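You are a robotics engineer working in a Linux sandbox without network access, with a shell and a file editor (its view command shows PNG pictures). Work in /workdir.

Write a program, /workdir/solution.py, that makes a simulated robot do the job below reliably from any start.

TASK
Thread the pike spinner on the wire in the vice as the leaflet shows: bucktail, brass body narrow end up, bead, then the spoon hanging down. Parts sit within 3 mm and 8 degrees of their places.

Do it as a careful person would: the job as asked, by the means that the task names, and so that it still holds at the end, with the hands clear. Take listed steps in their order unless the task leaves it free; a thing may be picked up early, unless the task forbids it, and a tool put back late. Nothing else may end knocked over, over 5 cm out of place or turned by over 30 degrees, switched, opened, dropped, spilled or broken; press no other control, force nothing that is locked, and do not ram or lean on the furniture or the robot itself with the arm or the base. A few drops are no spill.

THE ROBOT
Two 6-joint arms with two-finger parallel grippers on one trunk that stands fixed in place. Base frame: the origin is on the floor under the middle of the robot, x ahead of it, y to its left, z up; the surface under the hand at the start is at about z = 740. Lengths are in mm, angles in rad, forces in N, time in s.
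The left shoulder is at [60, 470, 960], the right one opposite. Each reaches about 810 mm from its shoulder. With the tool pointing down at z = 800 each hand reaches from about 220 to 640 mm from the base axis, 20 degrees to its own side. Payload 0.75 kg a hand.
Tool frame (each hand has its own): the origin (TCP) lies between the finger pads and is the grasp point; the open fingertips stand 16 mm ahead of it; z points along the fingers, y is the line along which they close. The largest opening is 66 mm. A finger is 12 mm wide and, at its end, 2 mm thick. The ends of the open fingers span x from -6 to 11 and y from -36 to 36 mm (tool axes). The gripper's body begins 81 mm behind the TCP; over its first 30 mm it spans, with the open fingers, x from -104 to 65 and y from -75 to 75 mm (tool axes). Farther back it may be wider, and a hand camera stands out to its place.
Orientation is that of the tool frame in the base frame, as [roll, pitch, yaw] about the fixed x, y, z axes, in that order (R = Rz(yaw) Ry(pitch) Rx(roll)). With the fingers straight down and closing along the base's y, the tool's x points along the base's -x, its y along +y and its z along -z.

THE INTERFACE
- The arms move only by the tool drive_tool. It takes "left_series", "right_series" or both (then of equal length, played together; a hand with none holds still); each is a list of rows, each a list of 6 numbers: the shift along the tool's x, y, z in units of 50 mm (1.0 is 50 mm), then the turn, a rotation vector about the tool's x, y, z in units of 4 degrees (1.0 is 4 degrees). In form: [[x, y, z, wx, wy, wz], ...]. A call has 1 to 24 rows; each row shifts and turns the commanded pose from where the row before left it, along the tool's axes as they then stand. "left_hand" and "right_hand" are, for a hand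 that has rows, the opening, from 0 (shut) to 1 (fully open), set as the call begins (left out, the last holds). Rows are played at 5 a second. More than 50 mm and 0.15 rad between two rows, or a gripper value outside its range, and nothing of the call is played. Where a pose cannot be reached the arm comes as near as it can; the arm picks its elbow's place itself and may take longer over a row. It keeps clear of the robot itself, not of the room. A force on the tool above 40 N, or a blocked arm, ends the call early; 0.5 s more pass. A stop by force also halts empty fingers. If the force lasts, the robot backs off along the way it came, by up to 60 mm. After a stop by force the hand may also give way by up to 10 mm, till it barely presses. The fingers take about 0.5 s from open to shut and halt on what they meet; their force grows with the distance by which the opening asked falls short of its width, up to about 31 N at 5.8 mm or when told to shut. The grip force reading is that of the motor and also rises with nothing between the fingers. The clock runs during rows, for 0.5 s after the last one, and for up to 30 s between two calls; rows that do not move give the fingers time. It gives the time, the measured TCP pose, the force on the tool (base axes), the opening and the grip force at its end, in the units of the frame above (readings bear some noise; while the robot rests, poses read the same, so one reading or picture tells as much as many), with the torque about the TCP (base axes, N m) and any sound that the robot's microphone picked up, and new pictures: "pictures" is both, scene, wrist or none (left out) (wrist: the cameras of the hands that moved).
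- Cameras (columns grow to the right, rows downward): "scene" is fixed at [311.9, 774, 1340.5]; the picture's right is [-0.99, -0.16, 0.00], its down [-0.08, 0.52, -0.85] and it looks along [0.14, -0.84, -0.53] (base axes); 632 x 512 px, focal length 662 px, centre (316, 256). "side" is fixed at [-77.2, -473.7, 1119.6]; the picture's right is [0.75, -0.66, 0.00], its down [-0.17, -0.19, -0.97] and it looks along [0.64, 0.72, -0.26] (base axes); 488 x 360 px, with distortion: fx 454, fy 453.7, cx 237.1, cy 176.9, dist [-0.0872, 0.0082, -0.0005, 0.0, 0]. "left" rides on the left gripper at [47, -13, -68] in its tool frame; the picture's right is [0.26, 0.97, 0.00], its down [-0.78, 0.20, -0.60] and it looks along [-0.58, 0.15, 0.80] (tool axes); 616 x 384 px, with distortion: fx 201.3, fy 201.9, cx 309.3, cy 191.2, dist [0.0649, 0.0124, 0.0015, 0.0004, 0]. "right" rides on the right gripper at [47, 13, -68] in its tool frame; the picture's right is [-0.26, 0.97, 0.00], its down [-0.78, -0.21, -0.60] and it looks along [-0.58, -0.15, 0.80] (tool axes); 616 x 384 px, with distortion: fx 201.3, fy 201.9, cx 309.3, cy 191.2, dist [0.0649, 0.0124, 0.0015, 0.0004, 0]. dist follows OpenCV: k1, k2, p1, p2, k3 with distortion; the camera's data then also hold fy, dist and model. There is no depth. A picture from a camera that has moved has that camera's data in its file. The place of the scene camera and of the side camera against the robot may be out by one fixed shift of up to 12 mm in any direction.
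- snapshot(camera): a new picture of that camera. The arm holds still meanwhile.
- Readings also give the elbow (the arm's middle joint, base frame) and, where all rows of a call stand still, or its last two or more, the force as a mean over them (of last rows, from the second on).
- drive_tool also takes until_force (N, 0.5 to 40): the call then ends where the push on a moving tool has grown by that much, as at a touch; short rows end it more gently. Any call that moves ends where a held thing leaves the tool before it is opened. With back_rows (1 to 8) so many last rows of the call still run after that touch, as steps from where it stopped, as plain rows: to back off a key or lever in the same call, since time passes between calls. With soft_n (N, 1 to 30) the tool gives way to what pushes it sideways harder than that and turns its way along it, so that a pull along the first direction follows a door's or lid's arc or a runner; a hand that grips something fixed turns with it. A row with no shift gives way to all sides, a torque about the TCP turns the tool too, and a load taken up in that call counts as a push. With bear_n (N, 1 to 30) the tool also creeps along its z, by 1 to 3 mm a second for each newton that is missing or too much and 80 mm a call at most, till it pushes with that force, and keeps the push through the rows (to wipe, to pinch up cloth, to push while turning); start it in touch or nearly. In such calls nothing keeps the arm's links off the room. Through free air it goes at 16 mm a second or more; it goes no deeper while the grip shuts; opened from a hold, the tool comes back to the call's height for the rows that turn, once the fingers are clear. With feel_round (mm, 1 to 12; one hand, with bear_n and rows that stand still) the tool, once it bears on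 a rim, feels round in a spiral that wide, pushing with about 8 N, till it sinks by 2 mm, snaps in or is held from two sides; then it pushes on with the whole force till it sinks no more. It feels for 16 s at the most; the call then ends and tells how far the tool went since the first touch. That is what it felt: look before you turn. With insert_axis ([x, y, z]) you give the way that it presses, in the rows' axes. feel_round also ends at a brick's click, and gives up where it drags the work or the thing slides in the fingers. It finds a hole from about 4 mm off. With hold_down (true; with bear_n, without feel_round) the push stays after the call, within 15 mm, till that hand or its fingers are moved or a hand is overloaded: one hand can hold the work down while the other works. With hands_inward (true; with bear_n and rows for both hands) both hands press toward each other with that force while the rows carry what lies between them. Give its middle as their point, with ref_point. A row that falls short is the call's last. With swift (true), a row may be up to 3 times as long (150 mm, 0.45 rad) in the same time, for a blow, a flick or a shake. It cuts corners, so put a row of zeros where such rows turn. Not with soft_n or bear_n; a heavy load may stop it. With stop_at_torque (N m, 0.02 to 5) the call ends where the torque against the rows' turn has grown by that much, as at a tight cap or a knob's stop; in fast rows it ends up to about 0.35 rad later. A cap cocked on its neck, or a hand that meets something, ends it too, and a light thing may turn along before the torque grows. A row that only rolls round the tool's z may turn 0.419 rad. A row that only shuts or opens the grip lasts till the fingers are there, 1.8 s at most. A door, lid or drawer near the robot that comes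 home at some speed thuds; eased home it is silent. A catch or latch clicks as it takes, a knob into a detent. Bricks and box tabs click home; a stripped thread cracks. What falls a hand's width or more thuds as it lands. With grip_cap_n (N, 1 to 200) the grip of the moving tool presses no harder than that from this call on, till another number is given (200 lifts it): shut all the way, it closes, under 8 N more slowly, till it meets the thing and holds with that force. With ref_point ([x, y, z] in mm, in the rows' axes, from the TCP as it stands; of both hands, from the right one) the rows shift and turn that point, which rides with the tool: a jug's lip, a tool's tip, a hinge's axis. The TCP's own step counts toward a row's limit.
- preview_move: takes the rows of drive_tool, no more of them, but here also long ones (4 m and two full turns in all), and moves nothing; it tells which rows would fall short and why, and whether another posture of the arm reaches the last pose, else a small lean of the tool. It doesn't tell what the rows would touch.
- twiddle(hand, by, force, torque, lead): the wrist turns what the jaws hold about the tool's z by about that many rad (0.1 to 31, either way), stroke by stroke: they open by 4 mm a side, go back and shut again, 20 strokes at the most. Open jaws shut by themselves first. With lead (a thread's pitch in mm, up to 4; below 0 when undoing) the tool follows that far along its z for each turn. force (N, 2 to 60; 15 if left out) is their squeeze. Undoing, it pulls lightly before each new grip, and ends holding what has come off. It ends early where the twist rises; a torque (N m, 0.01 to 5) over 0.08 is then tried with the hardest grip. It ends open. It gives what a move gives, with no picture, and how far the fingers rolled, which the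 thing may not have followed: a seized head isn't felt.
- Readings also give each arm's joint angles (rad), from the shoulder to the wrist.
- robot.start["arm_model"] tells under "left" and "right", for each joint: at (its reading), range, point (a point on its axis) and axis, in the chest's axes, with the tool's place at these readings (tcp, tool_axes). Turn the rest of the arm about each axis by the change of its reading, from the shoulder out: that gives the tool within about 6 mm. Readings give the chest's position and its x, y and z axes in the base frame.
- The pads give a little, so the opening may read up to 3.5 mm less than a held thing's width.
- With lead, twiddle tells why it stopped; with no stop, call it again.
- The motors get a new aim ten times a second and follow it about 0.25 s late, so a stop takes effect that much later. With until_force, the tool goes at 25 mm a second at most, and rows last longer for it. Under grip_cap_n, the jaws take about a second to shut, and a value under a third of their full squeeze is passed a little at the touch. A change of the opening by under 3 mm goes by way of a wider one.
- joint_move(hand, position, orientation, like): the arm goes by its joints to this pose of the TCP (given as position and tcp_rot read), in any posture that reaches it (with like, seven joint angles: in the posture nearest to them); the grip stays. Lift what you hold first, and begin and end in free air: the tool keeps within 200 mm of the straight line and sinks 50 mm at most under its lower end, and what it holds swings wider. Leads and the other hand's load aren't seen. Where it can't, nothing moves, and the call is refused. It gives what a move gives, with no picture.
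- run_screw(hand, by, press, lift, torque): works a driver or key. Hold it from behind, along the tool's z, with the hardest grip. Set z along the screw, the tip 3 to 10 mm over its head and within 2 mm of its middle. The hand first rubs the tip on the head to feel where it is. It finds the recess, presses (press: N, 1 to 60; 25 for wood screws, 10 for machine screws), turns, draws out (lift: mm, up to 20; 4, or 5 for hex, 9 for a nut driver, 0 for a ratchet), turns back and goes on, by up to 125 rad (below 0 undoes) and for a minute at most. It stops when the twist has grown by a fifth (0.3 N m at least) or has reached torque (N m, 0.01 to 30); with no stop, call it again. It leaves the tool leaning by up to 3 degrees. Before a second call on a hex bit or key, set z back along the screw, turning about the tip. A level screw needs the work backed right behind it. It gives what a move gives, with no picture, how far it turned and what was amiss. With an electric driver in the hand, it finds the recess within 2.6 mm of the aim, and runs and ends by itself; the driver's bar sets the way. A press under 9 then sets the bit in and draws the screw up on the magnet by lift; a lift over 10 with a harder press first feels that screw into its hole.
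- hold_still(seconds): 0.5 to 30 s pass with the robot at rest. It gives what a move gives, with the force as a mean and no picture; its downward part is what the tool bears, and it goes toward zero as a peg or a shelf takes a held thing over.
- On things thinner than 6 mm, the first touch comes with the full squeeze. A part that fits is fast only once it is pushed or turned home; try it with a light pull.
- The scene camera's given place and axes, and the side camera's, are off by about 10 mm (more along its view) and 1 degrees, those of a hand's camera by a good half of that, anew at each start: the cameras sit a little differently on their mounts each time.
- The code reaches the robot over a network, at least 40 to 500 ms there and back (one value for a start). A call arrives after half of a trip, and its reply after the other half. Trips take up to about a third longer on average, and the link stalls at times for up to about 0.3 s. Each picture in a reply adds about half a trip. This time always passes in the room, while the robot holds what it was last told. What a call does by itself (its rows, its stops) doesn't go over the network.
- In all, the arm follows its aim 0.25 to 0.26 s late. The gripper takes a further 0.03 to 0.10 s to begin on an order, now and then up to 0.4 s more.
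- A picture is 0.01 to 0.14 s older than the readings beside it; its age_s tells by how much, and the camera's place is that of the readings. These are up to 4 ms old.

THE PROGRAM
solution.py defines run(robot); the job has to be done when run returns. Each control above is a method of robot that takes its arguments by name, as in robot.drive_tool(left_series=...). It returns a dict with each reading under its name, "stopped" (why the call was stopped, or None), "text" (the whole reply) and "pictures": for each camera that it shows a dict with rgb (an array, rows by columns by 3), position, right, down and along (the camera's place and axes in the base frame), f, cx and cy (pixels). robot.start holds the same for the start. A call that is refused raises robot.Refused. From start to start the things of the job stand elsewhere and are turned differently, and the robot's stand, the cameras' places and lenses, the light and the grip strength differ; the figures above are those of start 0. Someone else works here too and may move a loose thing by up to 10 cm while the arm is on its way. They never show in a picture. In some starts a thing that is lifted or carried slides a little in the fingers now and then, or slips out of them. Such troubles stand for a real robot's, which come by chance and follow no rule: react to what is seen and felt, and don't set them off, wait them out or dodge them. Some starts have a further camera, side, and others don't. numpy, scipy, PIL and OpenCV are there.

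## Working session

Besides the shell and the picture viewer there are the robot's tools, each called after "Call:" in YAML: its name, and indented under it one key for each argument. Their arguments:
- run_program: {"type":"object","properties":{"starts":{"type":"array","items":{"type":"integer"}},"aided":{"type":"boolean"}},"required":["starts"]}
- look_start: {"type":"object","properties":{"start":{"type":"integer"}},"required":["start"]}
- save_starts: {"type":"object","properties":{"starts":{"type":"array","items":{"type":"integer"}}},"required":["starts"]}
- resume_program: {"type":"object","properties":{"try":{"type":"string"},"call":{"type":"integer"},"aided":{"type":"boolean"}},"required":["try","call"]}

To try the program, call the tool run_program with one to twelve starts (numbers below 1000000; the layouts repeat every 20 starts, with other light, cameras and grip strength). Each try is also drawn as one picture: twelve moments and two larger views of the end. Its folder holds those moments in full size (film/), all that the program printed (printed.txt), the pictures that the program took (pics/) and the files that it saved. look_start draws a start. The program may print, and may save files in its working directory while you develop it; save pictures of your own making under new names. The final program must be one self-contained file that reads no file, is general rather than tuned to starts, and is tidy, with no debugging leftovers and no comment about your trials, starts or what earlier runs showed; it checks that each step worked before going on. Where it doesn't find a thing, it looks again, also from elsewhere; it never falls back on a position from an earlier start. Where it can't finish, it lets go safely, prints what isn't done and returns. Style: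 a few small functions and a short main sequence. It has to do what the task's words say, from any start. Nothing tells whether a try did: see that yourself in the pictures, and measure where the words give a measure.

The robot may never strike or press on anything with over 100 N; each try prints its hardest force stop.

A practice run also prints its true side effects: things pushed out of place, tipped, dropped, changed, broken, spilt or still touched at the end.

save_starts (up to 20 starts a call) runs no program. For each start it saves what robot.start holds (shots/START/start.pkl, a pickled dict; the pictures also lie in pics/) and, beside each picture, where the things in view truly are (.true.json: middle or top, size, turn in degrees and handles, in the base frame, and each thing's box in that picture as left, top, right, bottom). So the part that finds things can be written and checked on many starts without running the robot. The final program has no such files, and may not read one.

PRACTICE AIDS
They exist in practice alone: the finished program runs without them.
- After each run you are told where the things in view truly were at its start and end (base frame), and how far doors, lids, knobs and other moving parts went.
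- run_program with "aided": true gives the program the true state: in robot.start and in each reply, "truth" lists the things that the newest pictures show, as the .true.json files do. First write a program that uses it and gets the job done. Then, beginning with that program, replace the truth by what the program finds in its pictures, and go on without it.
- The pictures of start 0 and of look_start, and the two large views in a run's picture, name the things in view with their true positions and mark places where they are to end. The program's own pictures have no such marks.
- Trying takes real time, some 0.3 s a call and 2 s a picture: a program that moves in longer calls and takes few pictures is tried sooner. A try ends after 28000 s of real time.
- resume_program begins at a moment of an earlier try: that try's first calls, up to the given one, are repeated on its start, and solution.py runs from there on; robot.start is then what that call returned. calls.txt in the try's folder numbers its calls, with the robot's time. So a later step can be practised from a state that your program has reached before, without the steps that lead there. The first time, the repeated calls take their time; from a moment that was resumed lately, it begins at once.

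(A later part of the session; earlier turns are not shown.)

```bash
cd /workdir && wc -l src/*.py && cat src/a_base.py src/b_view.py src/c_arm.py src/d_room.py
```

```text
  111 src/a_base.py
  111 src/b_view.py
  131 src/c_arm.py
  149 src/d_room.py
  148 src/e_cal.py
  158 src/f_part.py
   69 src/g_find.py
  199 src/h_plan.py
  208 src/i_pick.py
   88 src/j_wire.py
  119 src/k_thread.py
  109 src/l_turn.py
   84 src/m_main.py
 1684 total
"""Thread the pike spinner on the wire in the vice: bucktail, brass body, bead, spoon.

Places are in mm in the board's frame: the origin lies under the vice, x points away from the robot
and z is the base frame's. Poses are 4 x 4 matrices; a part's z runs along its bore, towards its top.
"""
from contextlib import suppress
from copy import copy
from functools import cached_property
from itertools import islice, product, takewhile

import cv2
import numpy as np
from scipy.ndimage import gaussian_filter1d
from scipy.optimize import least_squares
from scipy.spatial import ConvexHull
from scipy.spatial.transform import Rotation

TABLE, BOARD, FOOT, WIRE_TOP = 740.0, 750.0, 762.0, 942.0
BOARD_HALF, FOOT_RADIUS = np.array([110.0, 210.0]), 45.0
LEAFLET_HALF, LEAFLET_LENGTH, LEAFLET_LEAN = 210.0, 303.0, np.radians(30)
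POST, PINS = (-45, -150), [(20, 155), (-45, 95), (20, -100)]
UP = np.array([0.0, 0.0, 1.0])
OPEN = 66.0


class Trouble(Exception):
    """A step did not work."""


class Shifted(Trouble):
    """A step did not work, and the board may no longer be where it was measured."""


class Lost(Trouble):
    """A step cannot work, however often it is tried."""


# ---------------------------------------------------------------- geometry

def rot_y(angle):
    c, s = np.cos(angle), np.sin(angle)
    return np.array([[c, 0, s], [0, 1, 0], [-s, 0, c]])


def rot_z(angle):
    c, s = np.cos(angle), np.sin(angle)
    return np.array([[c, -s, 0], [s, c, 0], [0, 0, 1]])


def rot_about(degrees):
    """Rotation matrix of a rotation vector given in degrees."""
    return cv2.Rodrigues(np.radians(np.asarray(degrees, float)))[0]


def frame(place=(0, 0, 0), axes=np.eye(3)):
    pose = np.eye(4)
    pose[:3, :3], pose[:3, 3] = axes, place
    return pose


def inverse(pose):
    return frame(-pose[:3, 3] @ pose[:3, :3], pose[:3, :3].T)


def moved(pose, points):
    return np.asarray(points, float) @ pose[:3, :3].T + pose[:3, 3]


def nudged(pose, shift, turn=(0, 0, 0)):
    """The pose shifted and turned (degrees) about its own origin, along its parent's axes."""
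    return frame(pose[:3, 3] + shift, rot_about(turn) @ pose[:3, :3])


def pointing(heading, tilt, roll=0):
    """Tool axes for fingers that lean by tilt from straight down towards heading (all degrees)."""
    return rot_z(np.radians(heading)) @ rot_y(np.radians(180 - tilt)) @ rot_z(np.radians(roll))


def unit(vectors):
    return vectors / (np.linalg.norm(vectors, axis=-1, keepdims=True) + 1e-9)


def bearing(vector):
    return np.degrees(np.arctan2(vector[1], vector[0]))


def wrapped(degrees):
    return (degrees + 180) % 360 - 180


def along_sides(corners, step):
    """Points spread along a chain of corners, and the chain's direction at each."""
    points, ways = [], []
    for a, b in zip(np.array(corners[:-1], float), np.array(corners[1:], float)):
        count = max(2, int(np.linalg.norm(b - a) / step))
        points.append(a + (b - a) * np.linspace(0.06, 0.94, count)[:, None])
        ways.append(np.tile(unit(b - a), (count, 1)))
    return np.vstack(points), np.vstack(ways)


def plan_grid(xs, ys, z):
    return np.stack(np.broadcast_arrays(xs[:, None], ys, z), -1).astype(float)


def ground(points, margin=0):
    """Height of the highest of the vice's foot, the board and the table within the margin of the points."""
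    places = np.asarray(points)[..., :2]
    return np.select([np.linalg.norm(places, axis=-1) < FOOT_RADIUS + margin, (np.abs(places) < BOARD_HALF + margin).all(-1)],
                     [FOOT, BOARD], TABLE)


# ---------------------------------------------------------------- pictures

class View:
    """A picture with its lens and its camera's pose."""

    def __init__(self, picture, arm=None):
        self.rgb = cv2.GaussianBlur(picture["rgb"].astype(np.float32), (0, 0), 0.6)
        self.focal = np.array([picture["f"], picture.get("fy", picture["f"])])
        self.centre = np.array([picture["cx"], picture["cy"]])
        self.dist = np.array(picture.get("dist", np.zeros(5)), float)
        self.pose = frame(picture["position"], np.transpose([picture[k] for k in ("right", "down", "along")]))
        self.fingers = []
        if arm:
            self.joints, self.mount = arm.joints, arm.mount
            self.pose = arm.tool() @ arm.mount
            self.fingers = finger_frames(inverse(arm.mount), arm.width)

    def project(self, points):
        """Pixels of points given in the camera's own frame."""
        x, y = np.moveaxis(points[..., :2] / np.maximum(points[..., 2:], 0.1), -1, 0)
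        r2 = x * x + y * y
        k1, k2, p1, p2 = self.dist[:4]
        gain = 1 + k1 * r2 + k2 * r2 * r2 + 2 * p1 * y + 2 * p2 * x
        return np.stack([x * gain + p2 * r2, y * gain + p1 * r2], -1) * self.focal + self.centre

    def pixels(self, points):
        return self.project(moved(inverse(self.pose), points))

    @cached_property
    def light(self):
        return self.rgb.max(2)

    @cached_property
    def warmth(self):
        """High on wood, low on the grey board and on paper, undefined on and next to black things."""
        red, blue = self.rgb[..., 0], self.rgb[..., 2]
        return np.where(cv2.erode(self.light, np.ones((3, 3))) > 35, 100 * (red - blue) / (red + blue + 10), np.nan)

    @cached_property
    def tone(self):
        """Colours on a scale that makes edges in light and in shade alike."""
        return 30 * np.log(self.rgb + 25)


def sample(image, pixels):
    """The image's values at the pixels; undefined outside it."""
    grid = np.clip(pixels, -9, 9999).reshape(-1, pixels.shape[-2], 2).astype(np.float32)
    values = cv2.remap(image, grid, None, cv2.INTER_LINEAR, borderValue=(np.nan,) * 4)
    return values.reshape(pixels.shape[:-1] + image.shape[2:])


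def steps_across(image, pixels, normals, reach):
    """Offsets along the normals and how steeply the image rises (or its colour changes) at each."""
    offsets = np.arange(-reach - 3, reach + 3.1, 0.5)
    profile = sample(image, pixels[:, None] + offsets[:, None] * normals[:, None])
    slope = 2 * gaussian_filter1d(profile, 1.4, axis=1, order=1, truncate=3)
    slope = np.linalg.norm(slope, axis=2) if slope.ndim == 3 else slope
    return offsets[5:-5], np.nan_to_num(slope[:, 5:-5])


def nearest_edges(image, pixels, normals, reach):
    """The clearest edge within reach along each normal, nearer ones preferred, and its strength."""
    offsets, slope = steps_across(image, pixels, normals, reach)
    inner = slope[:, 1:-1]
    peaks = inner * ((inner >= slope[:, :-2]) & (inner > slope[:, 2:]))
    best = (peaks * (1 - 0.6 * (offsets[1:-1] / (reach + 1)) ** 2)).argmax(1)
    rows = np.arange(len(pixels))
    before, top, after = (slope[rows, best + k] for k in range(3))
    offset = offsets[best + 1] + 0.25 * np.clip((before - after) / (before - 2 * top + after - 1e-6), -2, 2)
    return pixels + offset[:, None] * normals, peaks[rows, best]


def drawn_lines(points, ways):
    """An outline of fixed lines; the image rises towards the right of their direction in the picture."""
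    def outline(view, pose):
        way = unit(view.project(moved(pose, points + ways)) - view.project(moved(pose, points)))
        return points, np.c_[-way[:, 1], way[:, 0]]
    return outline


def fit_edges(views, image, outline, placed, spread, reaches, least):
    """Fit a shape to the edges in the views.

    placed(x, view) is the shape's pose in the camera's frame for the unknowns x, which are expected within
    spread of zero. outline(view, pose) gives points on the shape's outline and their normals in the picture.
    Returns x and, for each view, the share of the outline that lies on an edge.
    """
    x = np.zeros(len(spread))
    for reach in reaches:
        sights = []
        for view in views:
            pose = placed(x, view)
            points, normals = outline(view, pose)
            if len(points):
                found, strength = nearest_edges(getattr(view, image), view.project(moved(pose, points)), normals, reach)
                clear = strength > least
                sights.append((view, points[clear], found[clear], normals[clear], len(points)))

        def misses(guess):
            return [((view.project(moved(placed(guess, view), points)) - found) * normals).sum(1)
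                    for view, points, found, normals, _ in sights]

        def costs(guess):
            scale = max(0.5, reach / 5)
            off = np.concatenate(misses(guess) + [[]]) / scale
            return np.r_[np.sign(off) * np.sqrt(np.log1p(off * off)), guess / spread]

        x = least_squares(costs, x, x_scale=spread, max_nfev=10, ftol=1e-3).x
    return x, np.array([(np.abs(off) < 1).sum() / sight[-1] for off, sight in zip(misses(x), sights)] or [0])


# ---------------------------------------------------------------- the arms

UPPER_ARM, FOREARM, HAND, ELBOW_BEND = 305.9, 300.0, 199.8, 0.1974
LOWEST = np.array([-2.9, -1.7, 0.2, -1.7, -1.75, -2.98])
HIGHEST = np.array([2.9, 1.17, 2.95, 1.7, 2.1, 2.98])
NEGLIGIBLE = np.array([0.5, 0.5, 1, 6, 6, 6]) * 1e-3
STILL = [0.0] * 6


class Arm:
    """One arm: its kinematics, the errors of its readings and a drive that makes up for its soft joints."""

    def __init__(self, robot, side):
        self.robot, self.side = robot, side
        self.sign = 1 if side == "right" else -1
        self.shoulder = np.array(robot.start["chest position"]) + [60, -470 * self.sign, 0]
        axes = [[-0.256 * self.sign, 0.9666, 0], [-0.777, -0.2055 * self.sign, -0.5955], [-0.576, -0.1525 * self.sign, 0.803]]
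        self.mount = frame([47.5, 12.8 * self.sign, -68.2], Rotation.from_matrix(np.transpose(axes)).as_matrix())
        self.base, self.offsets, self.flange = frame(), np.zeros(6), frame()
        self.held = None
        self.read(robot.start)
        self.aim = self.command(self.joints)

    def chain(self, q):
        """Elbow, wrist and tool pose in the base frame for the joint angles q."""
        waist = rot_z(self.sign * q[0])
        forearm = waist @ rot_y(q[1] + q[2])
        hand = forearm @ rot_z(self.sign * q[3]) @ rot_y(q[4]) @ rot_z(self.sign * q[5])
        elbow = self.shoulder + UPPER_ARM * waist @ rot_y(q[1] + ELBOW_BEND)[:, 2]
        wrist = elbow + FOREARM * forearm[:, 2]
        return elbow, wrist, frame(wrist + HAND * hand[:, 2], hand)

    def unchain(self, pose):
        """Both sets of joint angles for a tool pose in the base frame; none where it is too far."""
        wrist = pose[:3, 3] - HAND * pose[:3, 2] - self.shoulder
        span = np.linalg.norm(wrist)
        if not 100 < span < UPPER_ARM + FOREARM - 0.5:
            return []
        lean, heading = np.arccos(wrist[2] / span), np.arctan2(wrist[1], wrist[0])
        upper = lean - np.arccos((span ** 2 + UPPER_ARM ** 2 - FOREARM ** 2) / (2 * span * UPPER_ARM)) - ELBOW_BEND
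        fore = lean + np.arccos((span ** 2 - UPPER_ARM ** 2 + FOREARM ** 2) / (2 * span * FOREARM))
        m = (rot_z(heading) @ rot_y(fore)).T @ pose[:3, :3]
        return [np.array([self.sign * heading, upper, fore - upper, self.sign * np.arctan2(k * m[1, 2], k * m[0, 2]),
                          k * np.arccos(np.clip(m[2, 2], -1, 1)), self.sign * np.arctan2(k * m[2, 1], -k * m[2, 0])])
                for k in (1, -1)]

    def tool(self, q=None):
        """Where the tool truly is when the joints read q (or as they read now)."""
        return self.base @ self.chain((self.joints if q is None else q) + self.offsets)[2] @ self.flange

    def solve(self, pose, near=None, bend=0.25):
        """Joint readings that put the tool truly at the pose with the wrist bent, or None."""
        options = [q - self.offsets for q in self.unchain(inverse(self.base) @ pose @ inverse(self.flange))]
        if options:
            q = min(options, key=lambda q: abs(q[3]) if near is None else np.abs(q - near).sum())
            slack = 0 if near is None else np.array([0, 0.03, 0.1, 0.3, 0.04, 0.04])
            if (q > LOWEST - slack).all() and (q < HIGHEST + slack).all() and abs(q[4]) > bend:
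                return q
        return None

    def command(self, q, way=0):
        """The command that brings the joints to q against the arm's weight and, turning that way, their friction."""
        elbow, wrist, tool = self.chain(q)
        upper, fore, hand = np.array([elbow - self.shoulder, wrist - elbow, HAND * tool[:3, 2]]) @ rot_z(self.sign * q[0])[:, 0]
        reach = (upper + fore + hand - 450) / 100
        sag = [0, 1.9 + 0.0445 * upper + 0.035 * fore + 0.019 * hand, 0.036 * fore + 0.014 * hand, 0, 0.012 * hand, 0]
        return q + (way * np.array([5, 12.4 + 1.5 * reach, 7.4 + 0.7 * reach, 2.5, 2, 3]) - sag) / 1000

    def read(self, reply):
        self.width, self.force = reply[self.side + "_grip_width"], reply[self.side + "_ft_force"]
        self.joints = np.delete(reply[self.side + "_joint angles"], 2)
        axes = Rotation.from_euler("xyz", reply[self.side + "_tcp_rot"]).as_matrix()
        finer = min(self.unchain(frame(reply[self.side + "_position"], axes)) or [self.joints],
                    key=lambda q: np.abs(q - self.joints).sum())
        if np.abs(finer - self.joints).max() < 0.02:
            self.joints = finer
        if reply.get("stopped"):
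            self.aim = self.joints
        return reply

    def play(self, rows, **options):
        return self.read(self.robot.drive_tool(**{self.side + "_series": rows}, **options))

    def rows_to(self, aim, pace):
        """Rows that carry the command straight to the joint angles aim, by at most pace mm each."""
        def steps(count):
            poses = [self.chain(q)[2] for q in np.linspace(self.aim, aim, count + 1)]
            moves = [inverse(a) @ b for a, b in zip(poses, poses[1:])]
            return np.array([np.r_[move[:3, 3], Rotation.from_matrix(move[:3, :3]).as_rotvec()] for move in moves])

        sizes = np.linalg.norm(steps(12).reshape(-1, 2, 3), axis=2) / [pace, 0.135]
        rows = steps(int(max(12 * sizes.max(), np.abs(aim - self.aim).max() / 0.15)) + 1)
        self.aim = aim
        return (rows / np.repeat([50, np.radians(4)], 3)).tolist()

    def run_rows(self, rows):
        for first in range(0, len(rows), 24):
            reason = self.play(rows[first:first + 24]).get("stopped")
            if reason:
                raise Trouble(f"the {self.side} hand stopped: {reason}")

    def swing(self, stops):
        """A free move through the given joint angles; the joint move at its end makes the command known exactly."""
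        self.run_rows([row for q in stops for row in self.rows_to(self.command(q), 42) + [STILL]])
        pose = self.chain(self.aim)[2]
        turn = Rotation.from_matrix(pose[:3, :3]).as_euler("xyz")
        with suppress(self.robot.Refused):
            self.read(self.robot.joint_move(hand=self.side, position=pose[:3, 3].tolist(), orientation=turn.tolist(),
                                            like=np.insert(self.aim, 2, 0).tolist()))

    def go(self, pose, within=1.0, tries=1, pace=10):
        """Straight moves to a pose nearby, each first taking up the joints' slack; returns how far it is still."""
        goal = self.solve(pose, self.joints, bend=0.08)
        if goal is None:
            raise Trouble(f"the {self.side} hand cannot get there")
        for _ in range(tries):
            way = np.sign(goal - self.joints) * (np.abs(goal - self.joints) > NEGLIGIBLE)
            rows = self.rows_to(self.command(self.joints, way), 30) + self.rows_to(self.command(goal, way), pace)
            self.run_rows(rows + [STILL])
            short = pose[:3, 3] - self.tool()[:3, 3]
            if np.linalg.norm(short) < within:
                break
        return short

    def grip(self, width, **options):
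        self.play([STILL] * 5, **{self.side + "_hand": min(width / OPEN, 1)}, **options)

    def look(self):
        return View(self.play([STILL], pictures="wrist")["pictures"][self.side], self)


# ---------------------------------------------------------------- keeping clear

CORNERS = np.array(list(product((-1, 1), repeat=3)))


def finger_extent(back):
    """Least x, greatest x and thickness of a finger, so far back from its tip."""
    return -1.9 - 0.356 * back, 8.3 + 0.185 * back, 1.5 + 0.474 * back


def hand_boxes(sign, width, stroke):
    """Middles and half sizes of boxes that enclose a hand whose fingers close by stroke, in its tool frame."""
    boxes = [[(32, 12.8 * sign - 18, -115), (63, 12.8 * sign + 18, -58)], [(-35, -75, -150), (35, 75, -81)],
             [(-104, -35, -160), (-35, 35, -81)], [(-45, -45, -230), (45, 45, -150)]]
    slices = (0, 1, 4, 8, 13, 19, 28, 40, 56, 76, 97)
    for (front, back), side in product(zip(slices, slices[1:]), (-1, 1)):
        low, high, thick = finger_extent(min(back, 70))
        boxes.append([(low, side * (width - stroke) / 2, 16 - back), (high, side * (width / 2 + thick), 16 - front)])
    boxes = np.array(boxes)
    return boxes.mean(1), np.abs(boxes[:, 1] - boxes[:, 0]) / 2


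def apart(balls, others):
    """The least gap between two sets of balls."""
    return (np.linalg.norm(balls[:, None, :3] - others[:, :3], axis=2) - balls[:, 3:] - others[:, 3]).min()


def column(x, y, low, high, radius, step=8):
    return [(x, y, z, radius) for z in np.linspace(low, high, int((high - low) / step) + 2)]


POST_AND_PINS = column(*POST, BOARD, 814, 8) + [(x, y, BOARD + z, 2.5) for x, y in PINS for z in (3, 7)]
VICE = column(0, 0, 770, 776, 10) + column(0, 0, 788, 792, 17) + [
    (r * np.cos(a), r * np.sin(a), FOOT - 6, 6) for r in (22, 39) for a in np.linspace(0, 2 * np.pi, r * 2 // 3)]
STACK = column(0, 0, 795, 850, 15) + column(0, 0, 860, 900, 11) + column(0, 0, 905, WIRE_TOP, 4)


class Room:
    """What is known of the things on the table, and how far an arm stays from them."""

    def __init__(self, robot):
        self.robot, self.arms = robot, [Arm(robot, "left"), Arm(robot, "right")]
        self.leaflet = frame([125, 0, TABLE])
        self.loose, self.balks = {}, []
        self.scene = None

    def other(self, arm):
        return self.arms[arm is self.arms[0]]

    def balked(self, tool):
        """How often a grasp from about this tool pose has failed."""
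        return sum(np.abs((tool - balk) * [40, 40, 40, 1]).max() < 15 for balk in self.balks)

    def behind_leaflet(self, points):
        """How deep the points lie in the leaflet's wedge; negative outside."""
        x, y, z = np.moveaxis(moved(inverse(self.leaflet), points), -1, 0)
        return np.minimum(np.minimum(x * np.cos(LEAFLET_LEAN) - z * np.sin(LEAFLET_LEAN), LEAFLET_HALF - np.abs(y)),
                          LEAFLET_LENGTH * np.cos(LEAFLET_LEAN) - z)

    def obstacles(self, arm, but, alone):
        """Balls (x, y, z, radius) that enclose everything in the arm's way."""
        balls = [POST_AND_PINS, VICE] + [STACK] * ("stack" not in but)
        balls += [part.balls() for name, part in self.loose.items() if name not in but]
        if not alone:
            other = self.other(arm)
            hand = [(0, 0, 0), (0, 0, -45), (0, 35, -105), (0, -35, -105), (-65, 0, -115), (40, 0, -85), (0, 0, -180)]
            radii = [12 + 0.4 * other.width, 35 + 0.3 * other.width, 50, 50, 50, 35, 55]
            balls += [np.c_[moved(other.tool(), hand), radii], self.links(other, other.joints)]
        return np.vstack(balls)

    @staticmethod
    def links(arm, q):
        elbow, wrist, _ = arm.chain(q + arm.offsets)
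        return np.c_[moved(arm.base, np.linspace(elbow, wrist, 6)), np.full(6, 45)]

    def gauge(self, arm, width, but=(), load=None, alone=False, stroke=0):
        """A function that tells the arm's least distance from all things for given joint angles."""
        middles, halves = hand_boxes(arm.sign, width, stroke)
        if load is not None:
            middles, halves = np.r_[middles, load[:, :3]], np.r_[halves, np.tile(load[:, 3:], 3)]
        corners = (middles[:, None] + CORNERS * halves[:, None]).reshape(-1, 3)
        balls = self.obstacles(arm, but, alone)

        def clearance(q):
            tool, links = arm.tool(q), self.links(arm, q)
            points = moved(tool, corners)
            outside = np.maximum(np.abs(moved(inverse(tool), balls[:, :3])[:, None] - middles) - halves, 0)
            return min((points[:, 2] - ground(points, 3)).min(), -self.behind_leaflet(points).max() - 4,
                       (np.sqrt((outside ** 2).sum(2).min(1)) - balls[:, 3]).min(), apart(links, balls),
                       -self.behind_leaflet(links[:, :3]).max() - 45, links[:, 2].min() - BOARD - 45,
                       moved(inverse(arm.base), points)[:, 0].min() - 170)
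        return clearance


def route(start, goal, clearance, margin):
    """Joint angles to pass on a free way from start to goal."""
    ends = [(q, min(margin, clearance(q) - 2)) for q in (start, goal)]

    def free(a, b):
        way = np.linspace(a, b, int(np.abs((b - a) * [2, 2, 1.5, 0.7, 0.7, 0.4]).sum() / 0.05) + 2)
        return all(clearance(q) > min([margin] + [near + 40 * np.abs(q - end).max() for end, near in ends])
                   for q in way[np.argsort(np.abs(np.linspace(-1, 1, len(way))))])

    if free(start, goal):
        return [goal]
    random = np.random.default_rng(0)
    for scatter in np.linspace(0.05, 0.6, 300):
        lift = np.array([0, -1, 0, 0, 0, 0]) * scatter * random.uniform(0.3, 1.5)
        shares = (random.uniform(0, 1, 1), (0, 1))[random.integers(2)]
        vias = [np.clip(start + share * (goal - start) + lift + random.normal(0, scatter / 2, 6), LOWEST, HIGHEST)
                for share in shares]
        if all(free(a, b) for a, b in zip([start] + vias, vias + [goal])):
            return vias + [goal]
    raise Trouble("there is no free way")


def travel(room, arm, goal, margin=25):
    """Take the arm to the joint angles goal, round everything."""
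    if goal is None:
        raise Trouble(f"the {arm.side} hand cannot get there")
    load = Part(arm.held.name, arm.held.hold).balls() if arm.held else None
    arm.swing(route(arm.joints, goal, room.gauge(arm, arm.width, load=load), margin))


def park(room, arm):
    """Take the arm up and to its own side."""
    goal = np.array([0.15, -0.25, 1.75, 0, 1.3, 0])
    if np.abs(arm.joints - goal).max() > 0.1:
        travel(room, arm, goal)


def heading_of(arm, point):
    """The direction in which the arm faces the point, in degrees."""
    return bearing(point - moved(arm.base, arm.shoulder))


def viewpoint(room, arm, target, distance, heading, tilt, margin):
    """Joint angles from which the hand's camera sees the target from about this side, or None."""
    clearance = room.gauge(arm, OPEN)
    changes = product((0, 15, -15, 30, -30, 50, -50), (0, -10, 10, -20, 20, 35), (0, 30, -30, 60, -60), (0, 20, 45))
    for turn, lean, roll, back in sorted(changes, key=lambda c: np.abs(c) @ [1, 1.2, 0.4, 1]):
        sight = pointing(heading + turn, tilt + lean, roll)
        axes = sight @ rot_y(np.radians(15))
        q = arm.solve(frame(target - (distance + back) * sight[:, 2] - axes @ arm.mount[:3, 3], axes), bend=0.15)
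        if q is not None and clearance(q) > margin:
            return q
    return None
```

```bash
cd /workdir && cat src/e_cal.py src/f_part.py src/g_find.py
```

```text
# ---------------------------------------------------------------- calibration on the board

BOARD_OUTLINE = drawn_lines(*along_sides([(x * BOARD_HALF[0], y * BOARD_HALF[1], BOARD) for x, y in
                                          ((-1, -1), (1, -1), (1, 1), (-1, 1), (-1, -1))], 6))


def find_board(views):
    """The board's rough pose in the frame in which the views' cameras are given."""
    xs, ys = np.arange(200, 900, 4), np.arange(-550, 600, 4)
    total = 0
    for view in views:
        warmth = sample(view.warmth, view.pixels(plan_grid(xs, ys, BOARD)))
        known = np.isfinite(warmth).astype(np.float32)
        around = cv2.blur(np.nan_to_num(warmth), (15, 15)) / (cv2.blur(known, (15, 15)) + 1e-6)
        total = total + np.nan_to_num(np.clip(around - warmth, -6, 6))
    options = []
    for yaw in np.radians(np.arange(-30, 31, 2)):
        local = plan_grid(np.arange(-220, 221, 4), np.arange(-260, 261, 4), 0) @ rot_z(yaw)
        inside = (BOARD_HALF - np.abs(local[..., :2])).min(-1)
        match = cv2.matchTemplate(total, (np.sign(inside) * (np.abs(inside) < 20)).astype(np.float32), cv2.TM_CCORR)
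        i, j = np.unravel_index(match.argmax(), match.shape)
        options.append((match.max(), xs[i] + 220, ys[j] + 260, yaw))
    _, x, y, yaw = max(options)
    return frame([x, y, 0], rot_z(yaw))


def contrast(view, image, inner, outer, most):
    """How much the image rises from the inner to the outer points, for each set of them."""
    rise = sample(image, view.pixels(outer)) - sample(image, view.pixels(inner))
    return np.nan_to_num(np.clip(rise, -most, most)).mean(-1)


def finger_edges():
    """Points on the open fingers' edges as the hand's own camera sees them, and the edges' directions."""
    points, ways = [], []
    for side in (-1, 1):
        y = side * OPEN / 2
        for edge in ([(13, y + side * 12.5, -9), (8.5, y + side * 1.1, 15)], [(6.5, y, 16), (0, y, 16)],
                     [(-2.3, y + side * 0.1, 15), (-15.1, y + side * 3.55, -21)]):
            edge_points, edge_ways = along_sides(edge, 1.8)
            points.append(edge_points)
            ways.append(edge_ways * side)
    return np.vstack(points), np.vstack(ways)


def fit_mount(arm, views):
    """Find from the open fingers in its pictures where the camera sits on the hand."""
    view = copy(views[0])
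    view.light = np.median([each.light for each in views], axis=0)
    outline = drawn_lines(*finger_edges())
    points, normals = outline(view, inverse(arm.mount))
    shifts = np.array(list(product(np.arange(-16, 17, 1.6), repeat=3)))
    pixels = view.project(moved(inverse(arm.mount), points - shifts[:, None]))
    dim = np.minimum(view.light, 70)
    rough = nudged(arm.mount, shifts[np.nansum(sample(dim, pixels + 3 * normals) - sample(dim, pixels - 3 * normals), 1).argmax()])
    x, share = fit_edges([view], "light", outline, lambda x, _: inverse(nudged(rough, x[:3], x[3:])),
                         np.array([3, 3, 3, 0.3, 0.3, 0.3]), (5, 3, 2), 5)
    if share[0] < 0.5:
        raise Trouble(f"the {arm.side} camera does not show its fingers")
    arm.mount = nudged(rough, x[:3], x[3:])


def fit_arm(arm, views):
    """Find from the board's edges in its pictures by how much the arm's readings are out.

    Besides the lasting errors, each posture may have a small one of its own.
    """
    def placed(x, view):
        arm.base, arm.offsets, arm.flange = nudged(rough, x[:3]), x[3:9], nudged(frame(), x[9:12], x[12:15])
        return inverse(arm.tool(view.joints + x[15:].reshape(-1, 6)[views.index(view)]) @ arm.mount)

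    for view in views:
        view.pose = arm.chain(view.joints)[2] @ arm.mount
    rough = inverse(find_board(views))
    spread = np.repeat([20, 1, 0.04, 0.5, 0.3, 0.001], [2, 1, 6, 3, 3, 6 * len(views)])
    x, shares = fit_edges(views, "warmth", BOARD_OUTLINE, placed, spread, (25, 15, 8, 4, 2), 2)
    for view in views:
        view.pose = inverse(placed(x, view))
    if np.median(shares) < 0.15:
        raise Trouble(f"the {arm.side} camera does not show the board")


def overview(room, arm, ahead=0, outward=0):
    """Pictures of the board and the table round it, or of a place so far off, from varied postures."""
    views = []
    for x, y, distance, turn, tilt in ((-60, 190, 290, 25, 15), (40, 150, 330, -25, 25), (40, 40, 330, 20, 45),
                                       (-90, 60, 300, -30, 5), (-60, 120, 300, -10, 55)):
        target = np.array([x + ahead, -arm.sign * (y + outward), BOARD])
        q = viewpoint(room, arm, target, distance, heading_of(arm, target) + arm.sign * turn, tilt, 60)
        if q is not None:
            travel(room, arm, q, 55)
            views.append(arm.look())
    park(room, arm)
    return views


def fixed_view(robot, pose=None):
    """A picture of the scene camera; unless its pose is given, that is found from the board."""
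    view = View(robot.snapshot(camera="scene")["pictures"]["scene"])
    if pose is None:
        rough = inverse(find_board([view])) @ view.pose
        x, _ = fit_edges([view], "warmth", BOARD_OUTLINE, lambda x, _: inverse(nudged(rough, x[:3], x[3:])),
                         np.array([20, 20, 20, 1.5, 1.5, 1.5]), (12, 6, 3, 2), 2)
        pose = nudged(rough, x[:3], x[3:])
    view.pose = pose
    return view


def leaflet_edges(inset):
    """Points along the leaflet's foot and lower sides, so far inside them."""
    up, half = np.array([np.sin(LEAFLET_LEAN), 0, np.cos(LEAFLET_LEAN)]), np.array([0, LEAFLET_HALF - inset, 0])
    foot = inset * up if inset > 0 else np.array([inset, 0, 0])
    return np.vstack([np.linspace(foot - 0.9 * half, foot + 0.9 * half, 24)]
                     + [np.linspace(15 * up + side * half, 100 * up + side * half, 8) for side in (-1, 1)])


def find_leaflet(views):
    """The pose of the middle of the leaflet's front foot."""
    best = np.array([160.0, 0, 0])
    for inset, step, counts in ((8, (6, 10, 2), (10, 6, 8)), (4, (1.5, 3, 0.5), (5, 4, 5))):
        options = best + step * np.array(list(product(*(range(-n, n + 1) for n in counts))))
        poses = np.array([frame([x, y, TABLE], rot_z(np.radians(yaw))) for x, y, yaw in options])
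        inner, outer = (leaflet_edges(d) @ poses[:, :3, :3].transpose(0, 2, 1) + poses[:, None, :3, 3] for d in (inset, -inset))
        pick = sum(contrast(view, view.warmth, inner, outer, 40) for view in views).argmax()
        best = options[pick]
    return poses[pick]


def calibrate(room):
    """Calibrate both arms and the scene camera against the board; returns the pictures taken."""
    board = find_board([View(room.robot.snapshot(camera="scene")["pictures"]["scene"])])
    for arm in room.arms:
        arm.base = inverse(board)
        arm.grip(OPEN)
    for arm in room.arms:
        park(room, arm)
    views = []
    for arm in room.arms:
        own = overview(room, arm)
        fit_mount(arm, own)
        fit_arm(arm, own)
        views += own
    views.append(fixed_view(room.robot))
    room.scene = views[-1].pose
    room.leaflet = find_leaflet(views)
    return views


# ---------------------------------------------------------------- the parts' shapes

def turned(profile):
    """Points on a round piece, from pairs of height and radius."""
    angles = np.linspace(0, 2 * np.pi, 28, endpoint=False)
    return np.array([(r * np.cos(a), r * np.sin(a), z) for z, r in profile for a in angles])


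def dished(stations):
    """Points on the blade, from its height, half width and the rim's and the back's distance from the bore."""
    return np.array([(back + (rim - back) * t * t, half * t, z) for z, half, rim, back in stations
                     for t in np.linspace(-1, 1, 7)])


PROFILES = {
    "bucktail": [[(-20, 9.4), (-14, 10.7), (-7.3, 11), (-0.5, 10.5), (6.4, 8.8), (12.2, 5.6)], [(12.2, 5.6), (20, 5.6)]],
    "body": [[(-14, 4.4), (-11.5, 6.4), (-8, 7.3), (-2, 7.4), (4, 6.9), (10, 5.4), (14, 3.7)]],
    "bead": [[(7.7 * np.sin(a), 7.7 * np.cos(a)) for a in np.radians(np.linspace(-64, 64, 9))]],
    "spoon": [[(-7, 4.6), (7, 4.6)]],
}
BLADE = [(1, 1.1, 8.6, 9.4), (-5.4, 5.5, 9.8, 12.3), (-13.9, 9.6, 11.3, 15.1), (-23.5, 12.6, 13.2, 18.2),
         (-32, 12.8, 14.9, 18.9), (-39.4, 10.3, 16.5, 18.8), (-44.8, 6.1, 17.7, 19.1), (-48, 0.6, 18.2, 18.4)]
PIECES = {name: [turned(each) for each in profiles] + [dished(BLADE)] * (name == "spoon") for name, profiles in PROFILES.items()}
FACES = {name: [ConvexHull(piece).equations for piece in pieces] for name, pieces in PIECES.items()}
# How each part can rest: the tilt of its bore, its roll about the bore, the height of its origin.
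RESTS = {
    "bucktail": [(0, 0, 20), (97, 0, 10.5), (180, 0, 20)],
    "body": [(0, 0, 14), (93, 0, 7.3), (180, 0, 14)],
    "bead": [(0, 0, 7.2)],
    "spoon": [(107, 13, 9.2), (107, -13, 9.2), (62, 166, 7.4), (62, -166, 7.4), (54, 140, 7.4), (54, -140, 7.4)],
}
SPOON_ON_A_STEP = [(128, 0, 8), (90, 0, 9.5), (78, 180, 5.7), (48, 180, 8)]


def hidden(eye, points, faces, margin):
    """Which points a convex solid, grown by the margin, hides from the eye."""
    start, rate = faces[:, :3] @ eye + faces[:, 3] - margin, (points - eye) @ faces[:, :3].T
    crossing = -start / np.where(np.abs(rate) < 1e-9, 1e-9, rate)
    enter, leave = np.where(rate < 0, crossing, 0).max(1), np.where(rate >= 0, crossing, 1).min(1)
    return enter < np.minimum(leave, 1)


FINGER = np.array([(x, y, 16 - back) for back in (0, 60) for x in finger_extent(back)[:2]
                   for y in (0.096 * back, finger_extent(back)[2] - 0.9)])
FINGER_FACES = ConvexHull(FINGER).equations


def finger_frames(tool, width):
    """The two fingers' frames, one of them mirrored."""
    return [tool @ frame([0, side * width / 2, 0], np.diag([1, side, 1])) for side in (-1, 1)]


def behind_fingers(view, points, margin=0.8):
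    """Which of the points, given in the camera's frame, some finger hides."""
    covered = np.zeros(len(points), bool)
    for finger in view.fingers:
        covered |= hidden(inverse(finger)[:3, 3], moved(inverse(finger), points), FINGER_FACES, margin)
    return covered


def rim(view, pose, piece, count):
    """Points evenly spread round a convex piece's silhouette, and the outward normals in the picture."""
    pixels = view.project(moved(pose, piece))
    loop = cv2.convexHull(pixels.astype(np.float32), returnPoints=False)[:, 0]
    loop = np.r_[loop, loop[:1]]
    sides = np.diff(pixels[loop], axis=0)
    length = np.r_[0, np.cumsum(np.linalg.norm(sides, axis=1))]
    at = np.interp((np.arange(count) + 0.5) / count * length[-1], length, np.arange(len(loop)))
    k = np.minimum(at.astype(int), len(sides) - 1)
    return piece[loop[k]] + (at - k)[:, None] * (piece[loop[k + 1]] - piece[loop[k]]), unit(sides[k, ::-1] * [1, -1])


def silhouette(name, count=40, others=()):
    """The outline of a part, as far as neither the fingers nor the other parts hide it."""
    def outline(view, pose):
        eye, kept = inverse(pose)[:3, 3], []
        for k, piece in enumerate(PIECES[name]):
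            points, normals = rim(view, pose, piece, count)
            free = ~behind_fingers(view, moved(pose, points))
            for faces in FACES[name][:k] + FACES[name][k + 1:]:
                free &= ~hidden(eye, points, faces, 0.4)
            for other in others:
                free &= ~other.hides(view.pose[:3, 3], moved(view.pose @ pose, points), 0.8)
            kept.append(np.c_[points, normals][free])
        return np.hsplit(np.vstack(kept), [3])
    return outline


class Part:
    """A part and where it is."""

    def __init__(self, name, pose):
        self.name, self.pose = name, pose

    def balls(self):
        """Balls (x, y, z, radius) that enclose it."""
        balls = [(0, 0, z, r + 1) for profile in PROFILES[self.name] for z, r in profile]
        if self.name == "spoon":
            balls += [((edge + back) / 2, y * half, z, 4.5) for z, half, edge, back in BLADE for y in (-0.7, 0, 0.7)]
        balls = np.array(balls)
        return np.c_[moved(self.pose, balls[:, :3]), balls[:, 3]]

    def hides(self, eye, points, margin):
        """Which points it hides from the eye, when grown by the margin."""
        eye, points = moved(inverse(self.pose), eye), moved(inverse(self.pose), points)
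        return np.any([hidden(eye, points, faces, margin) for faces in FACES[self.name]], axis=0)


def stands(pose):
    return abs(pose[2, 2]) > 0.995


def outline_scores(outline, views, pose, shifts):
    """How well the outline matches the views, for each shift of the pose."""
    total = 0
    for view in views:
        points, normals = outline(view, inverse(view.pose) @ pose)
        centre = pose[:3, 3]
        pixels = view.pixels(moved(pose, points)) + (view.pixels(centre + shifts) - view.pixels(centre))[:, None]
        if len(points):
            step = np.linalg.norm(sample(view.tone, pixels + 1.3 * normals) - sample(view.tone, pixels - 1.3 * normals), axis=2)
            total = total + np.nan_to_num(step / (step + 15)).sum(1) / (len(points) + 5)
    return total + np.zeros(len(shifts))


def refine(outline, views, pose, spread, play, reaches=(4, 3, 2, 2)):
    """The pose near the given one that fits the outline to the views, and how well it does.

    Each camera may stand beside its reckoned place by about play.
    """
    def placed(x, view):
        k = 6 + 2 * views.index(view)
        return frame([x[k], x[k + 1], 0]) @ inverse(view.pose) @ nudged(pose, x[:3], x[3:6])

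    x, shares = fit_edges(views, "rgb", outline, placed, np.r_[spread, [play] * 2 * len(views)], reaches, 3)
    return nudged(pose, x[:3], x[3:6]), shares.mean()


def match(name, views, place, reach=9):
    """The part's pose near the place, whichever way it rests, and how well that fits the views."""
    steps = np.arange(-reach, reach + 0.1, 1.5)
    shifts = plan_grid(steps, steps, 0).reshape(-1, 3)
    options, outline = [], silhouette(name, 24)
    rests = RESTS[name] + SPOON_ON_A_STEP * bool(name == "spoon" and np.ptp(ground(place + 4 * shifts)))
    for (tilt, roll, height), floor in product(rests, set(ground(place + 2 * shifts))):
        for heading in np.radians(range(0, 360, 12) if tilt % 180 else [0]):
            pose = frame([*place[:2], floor + height], rot_z(heading) @ rot_y(np.radians(tilt)) @ rot_z(np.radians(roll)))
            scores = outline_scores(outline, views, pose, shifts)
            options.append((scores.max(), nudged(pose, shifts[scores.argmax()])))
    tried = []
    for _, pose in sorted(options, key=lambda option: -option[0]):
        if len(tried) < 4 and all(pose[:3, 2] @ other[:3, 2] < 0.9 or pose[:3, 0] @ other[:3, 0] < 0.8 for other in tried):
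            tried.append(pose)
    fits = [refine(silhouette(name), views, pose, [3, 3, 0.7] + [0.1 if stands(pose) else 10] * 3, 1) for pose in tried]
    return max(fits, key=lambda fit: fit[1] + outline_scores(outline, views, fit[0], np.zeros((1, 3)))[0] / len(views)
               - 0.15 * (fit[0][2, 2] < -0.9))


# ---------------------------------------------------------------- finding the parts

def ramp(values, low, high):
    return np.clip((values - low) / (high - low), 0, 1)


def likeness(view, name):
    """For each pixel, how much it looks like the part (for the spoon, like its black sleeve), from 0 to 1."""
    board = sample(view.rgb, view.pixels(plan_grid(np.arange(-100, 101, 5), np.arange(-200, 201, 5), BOARD))).reshape(-1, 3)
    board = board[board.max(1) > 45]
    white = np.median(board, axis=0) if len(board) > 150 else np.full(3, np.median(view.light))
    red, green, blue = np.moveaxis(np.log((view.rgb + 8) / (white + 8)), -1, 0)
    reddish, yellowish = red - green, green - blue
    if name == "bucktail":
        return ramp(reddish, 0.24, 0.16) * ramp(yellowish, 0.45, 0.7)
    if name == "body":
        return ramp(reddish, 0.16, 0.24) * ramp(yellowish - reddish, 0.25, 0.5) * ramp(yellowish, 0.55, 0.8)
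    if name == "bead":
        return ramp(reddish - yellowish, 0.5, 0.9)
    return ramp(red, -0.7, -1.3) * ramp(reddish, 0.4, 0.25) * ramp(yellowish, 0.5, 0.3)


def evidence(room, name, views, points):
    """How much the views agree that the part is at each of the points, and how many of them show the point."""
    total, count = 0, 0
    for view in views:
        like = likeness(view, name).astype(np.float32)
        if name == "spoon":
            like -= cv2.morphologyEx(like, cv2.MORPH_OPEN, np.ones((27, 27)))
        for finger in view.fingers:
            corners = cv2.convexHull(view.project(moved(finger, FINGER)).astype(np.int32))
            like[cv2.fillConvexPoly(np.zeros(like.shape, np.uint8), corners, 1) > 0] = np.nan
        seen = sample(like, view.pixels(points))
        if view.fingers:
            seen[np.linalg.norm(points - view.pose[:3, 3], axis=-1) > 2.2 * (view.pose[2, 3] - TABLE) + 20] = np.nan
        total, count = total + np.nan_to_num(seen), count + np.isfinite(seen)
    return total / np.maximum(count + 0.5, 1), count


def sightings(room, name, views):
    """Places where the part may be, with the likeliest first; the spoon's sleeve would not show on the vice's dark foot."""
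    points = plan_grid(np.arange(-320, 300, 2), np.arange(-410, 410, 2), 0)
    points[..., 2] = ground(points, 4) + 7.5
    score = cv2.blur(evidence(room, name, views, points)[0].astype(np.float32), (3, 3))
    if name == "spoon":
        score -= 1.5 * cv2.blur(score, (13, 13)) - 0.25 * score
    score[room.behind_leaflet(points) > -3] = 0
    others = [(POST, 11), ((0, 0), 50 if name == "spoon" else 14)]
    for place, radius in others + [(ball[:2], 9) for part in room.loose.values() if (name, part.name) == ("spoon", "bucktail")
                                   for ball in part.balls()]:
        score[np.linalg.norm(points[..., :2] - place, axis=2) < radius] = 0
    places = []
    while len(places) < 4 and score.max() > 0.25:
        peak = points.reshape(-1, 3)[score.argmax()]
        near = np.linalg.norm(points - peak, axis=2) < 22
        places.append(np.average(points[near], axis=0, weights=np.maximum(score[near] - 0.6 * score.max(), 0)))
        score[near] = 0
    return places + [rot_z(angle) @ [33, 0, FOOT + 7.5] for angle in np.radians(range(0, 360, 36)) if name == "spoon"]


def locate(room, name, views):
    """The part's likeliest pose in the views and how well it fits them; None where nothing looks like it."""
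    best = (None, 0)
    for place in sightings(room, name, views):
        showing = [view for view in views if evidence(room, name, [view], place[None, None])[1].all()]
        if len(showing) > 1 and best[1] < 0.62:
            pose, fit = match(name, sorted(showing, key=lambda view: np.linalg.norm(view.pose[:3, 3] - place))[:4], place)
            best = max(best, (pose, fit * min(1, 0.4 + 0.2 * len(showing))), key=lambda found: found[1])
    return best
```

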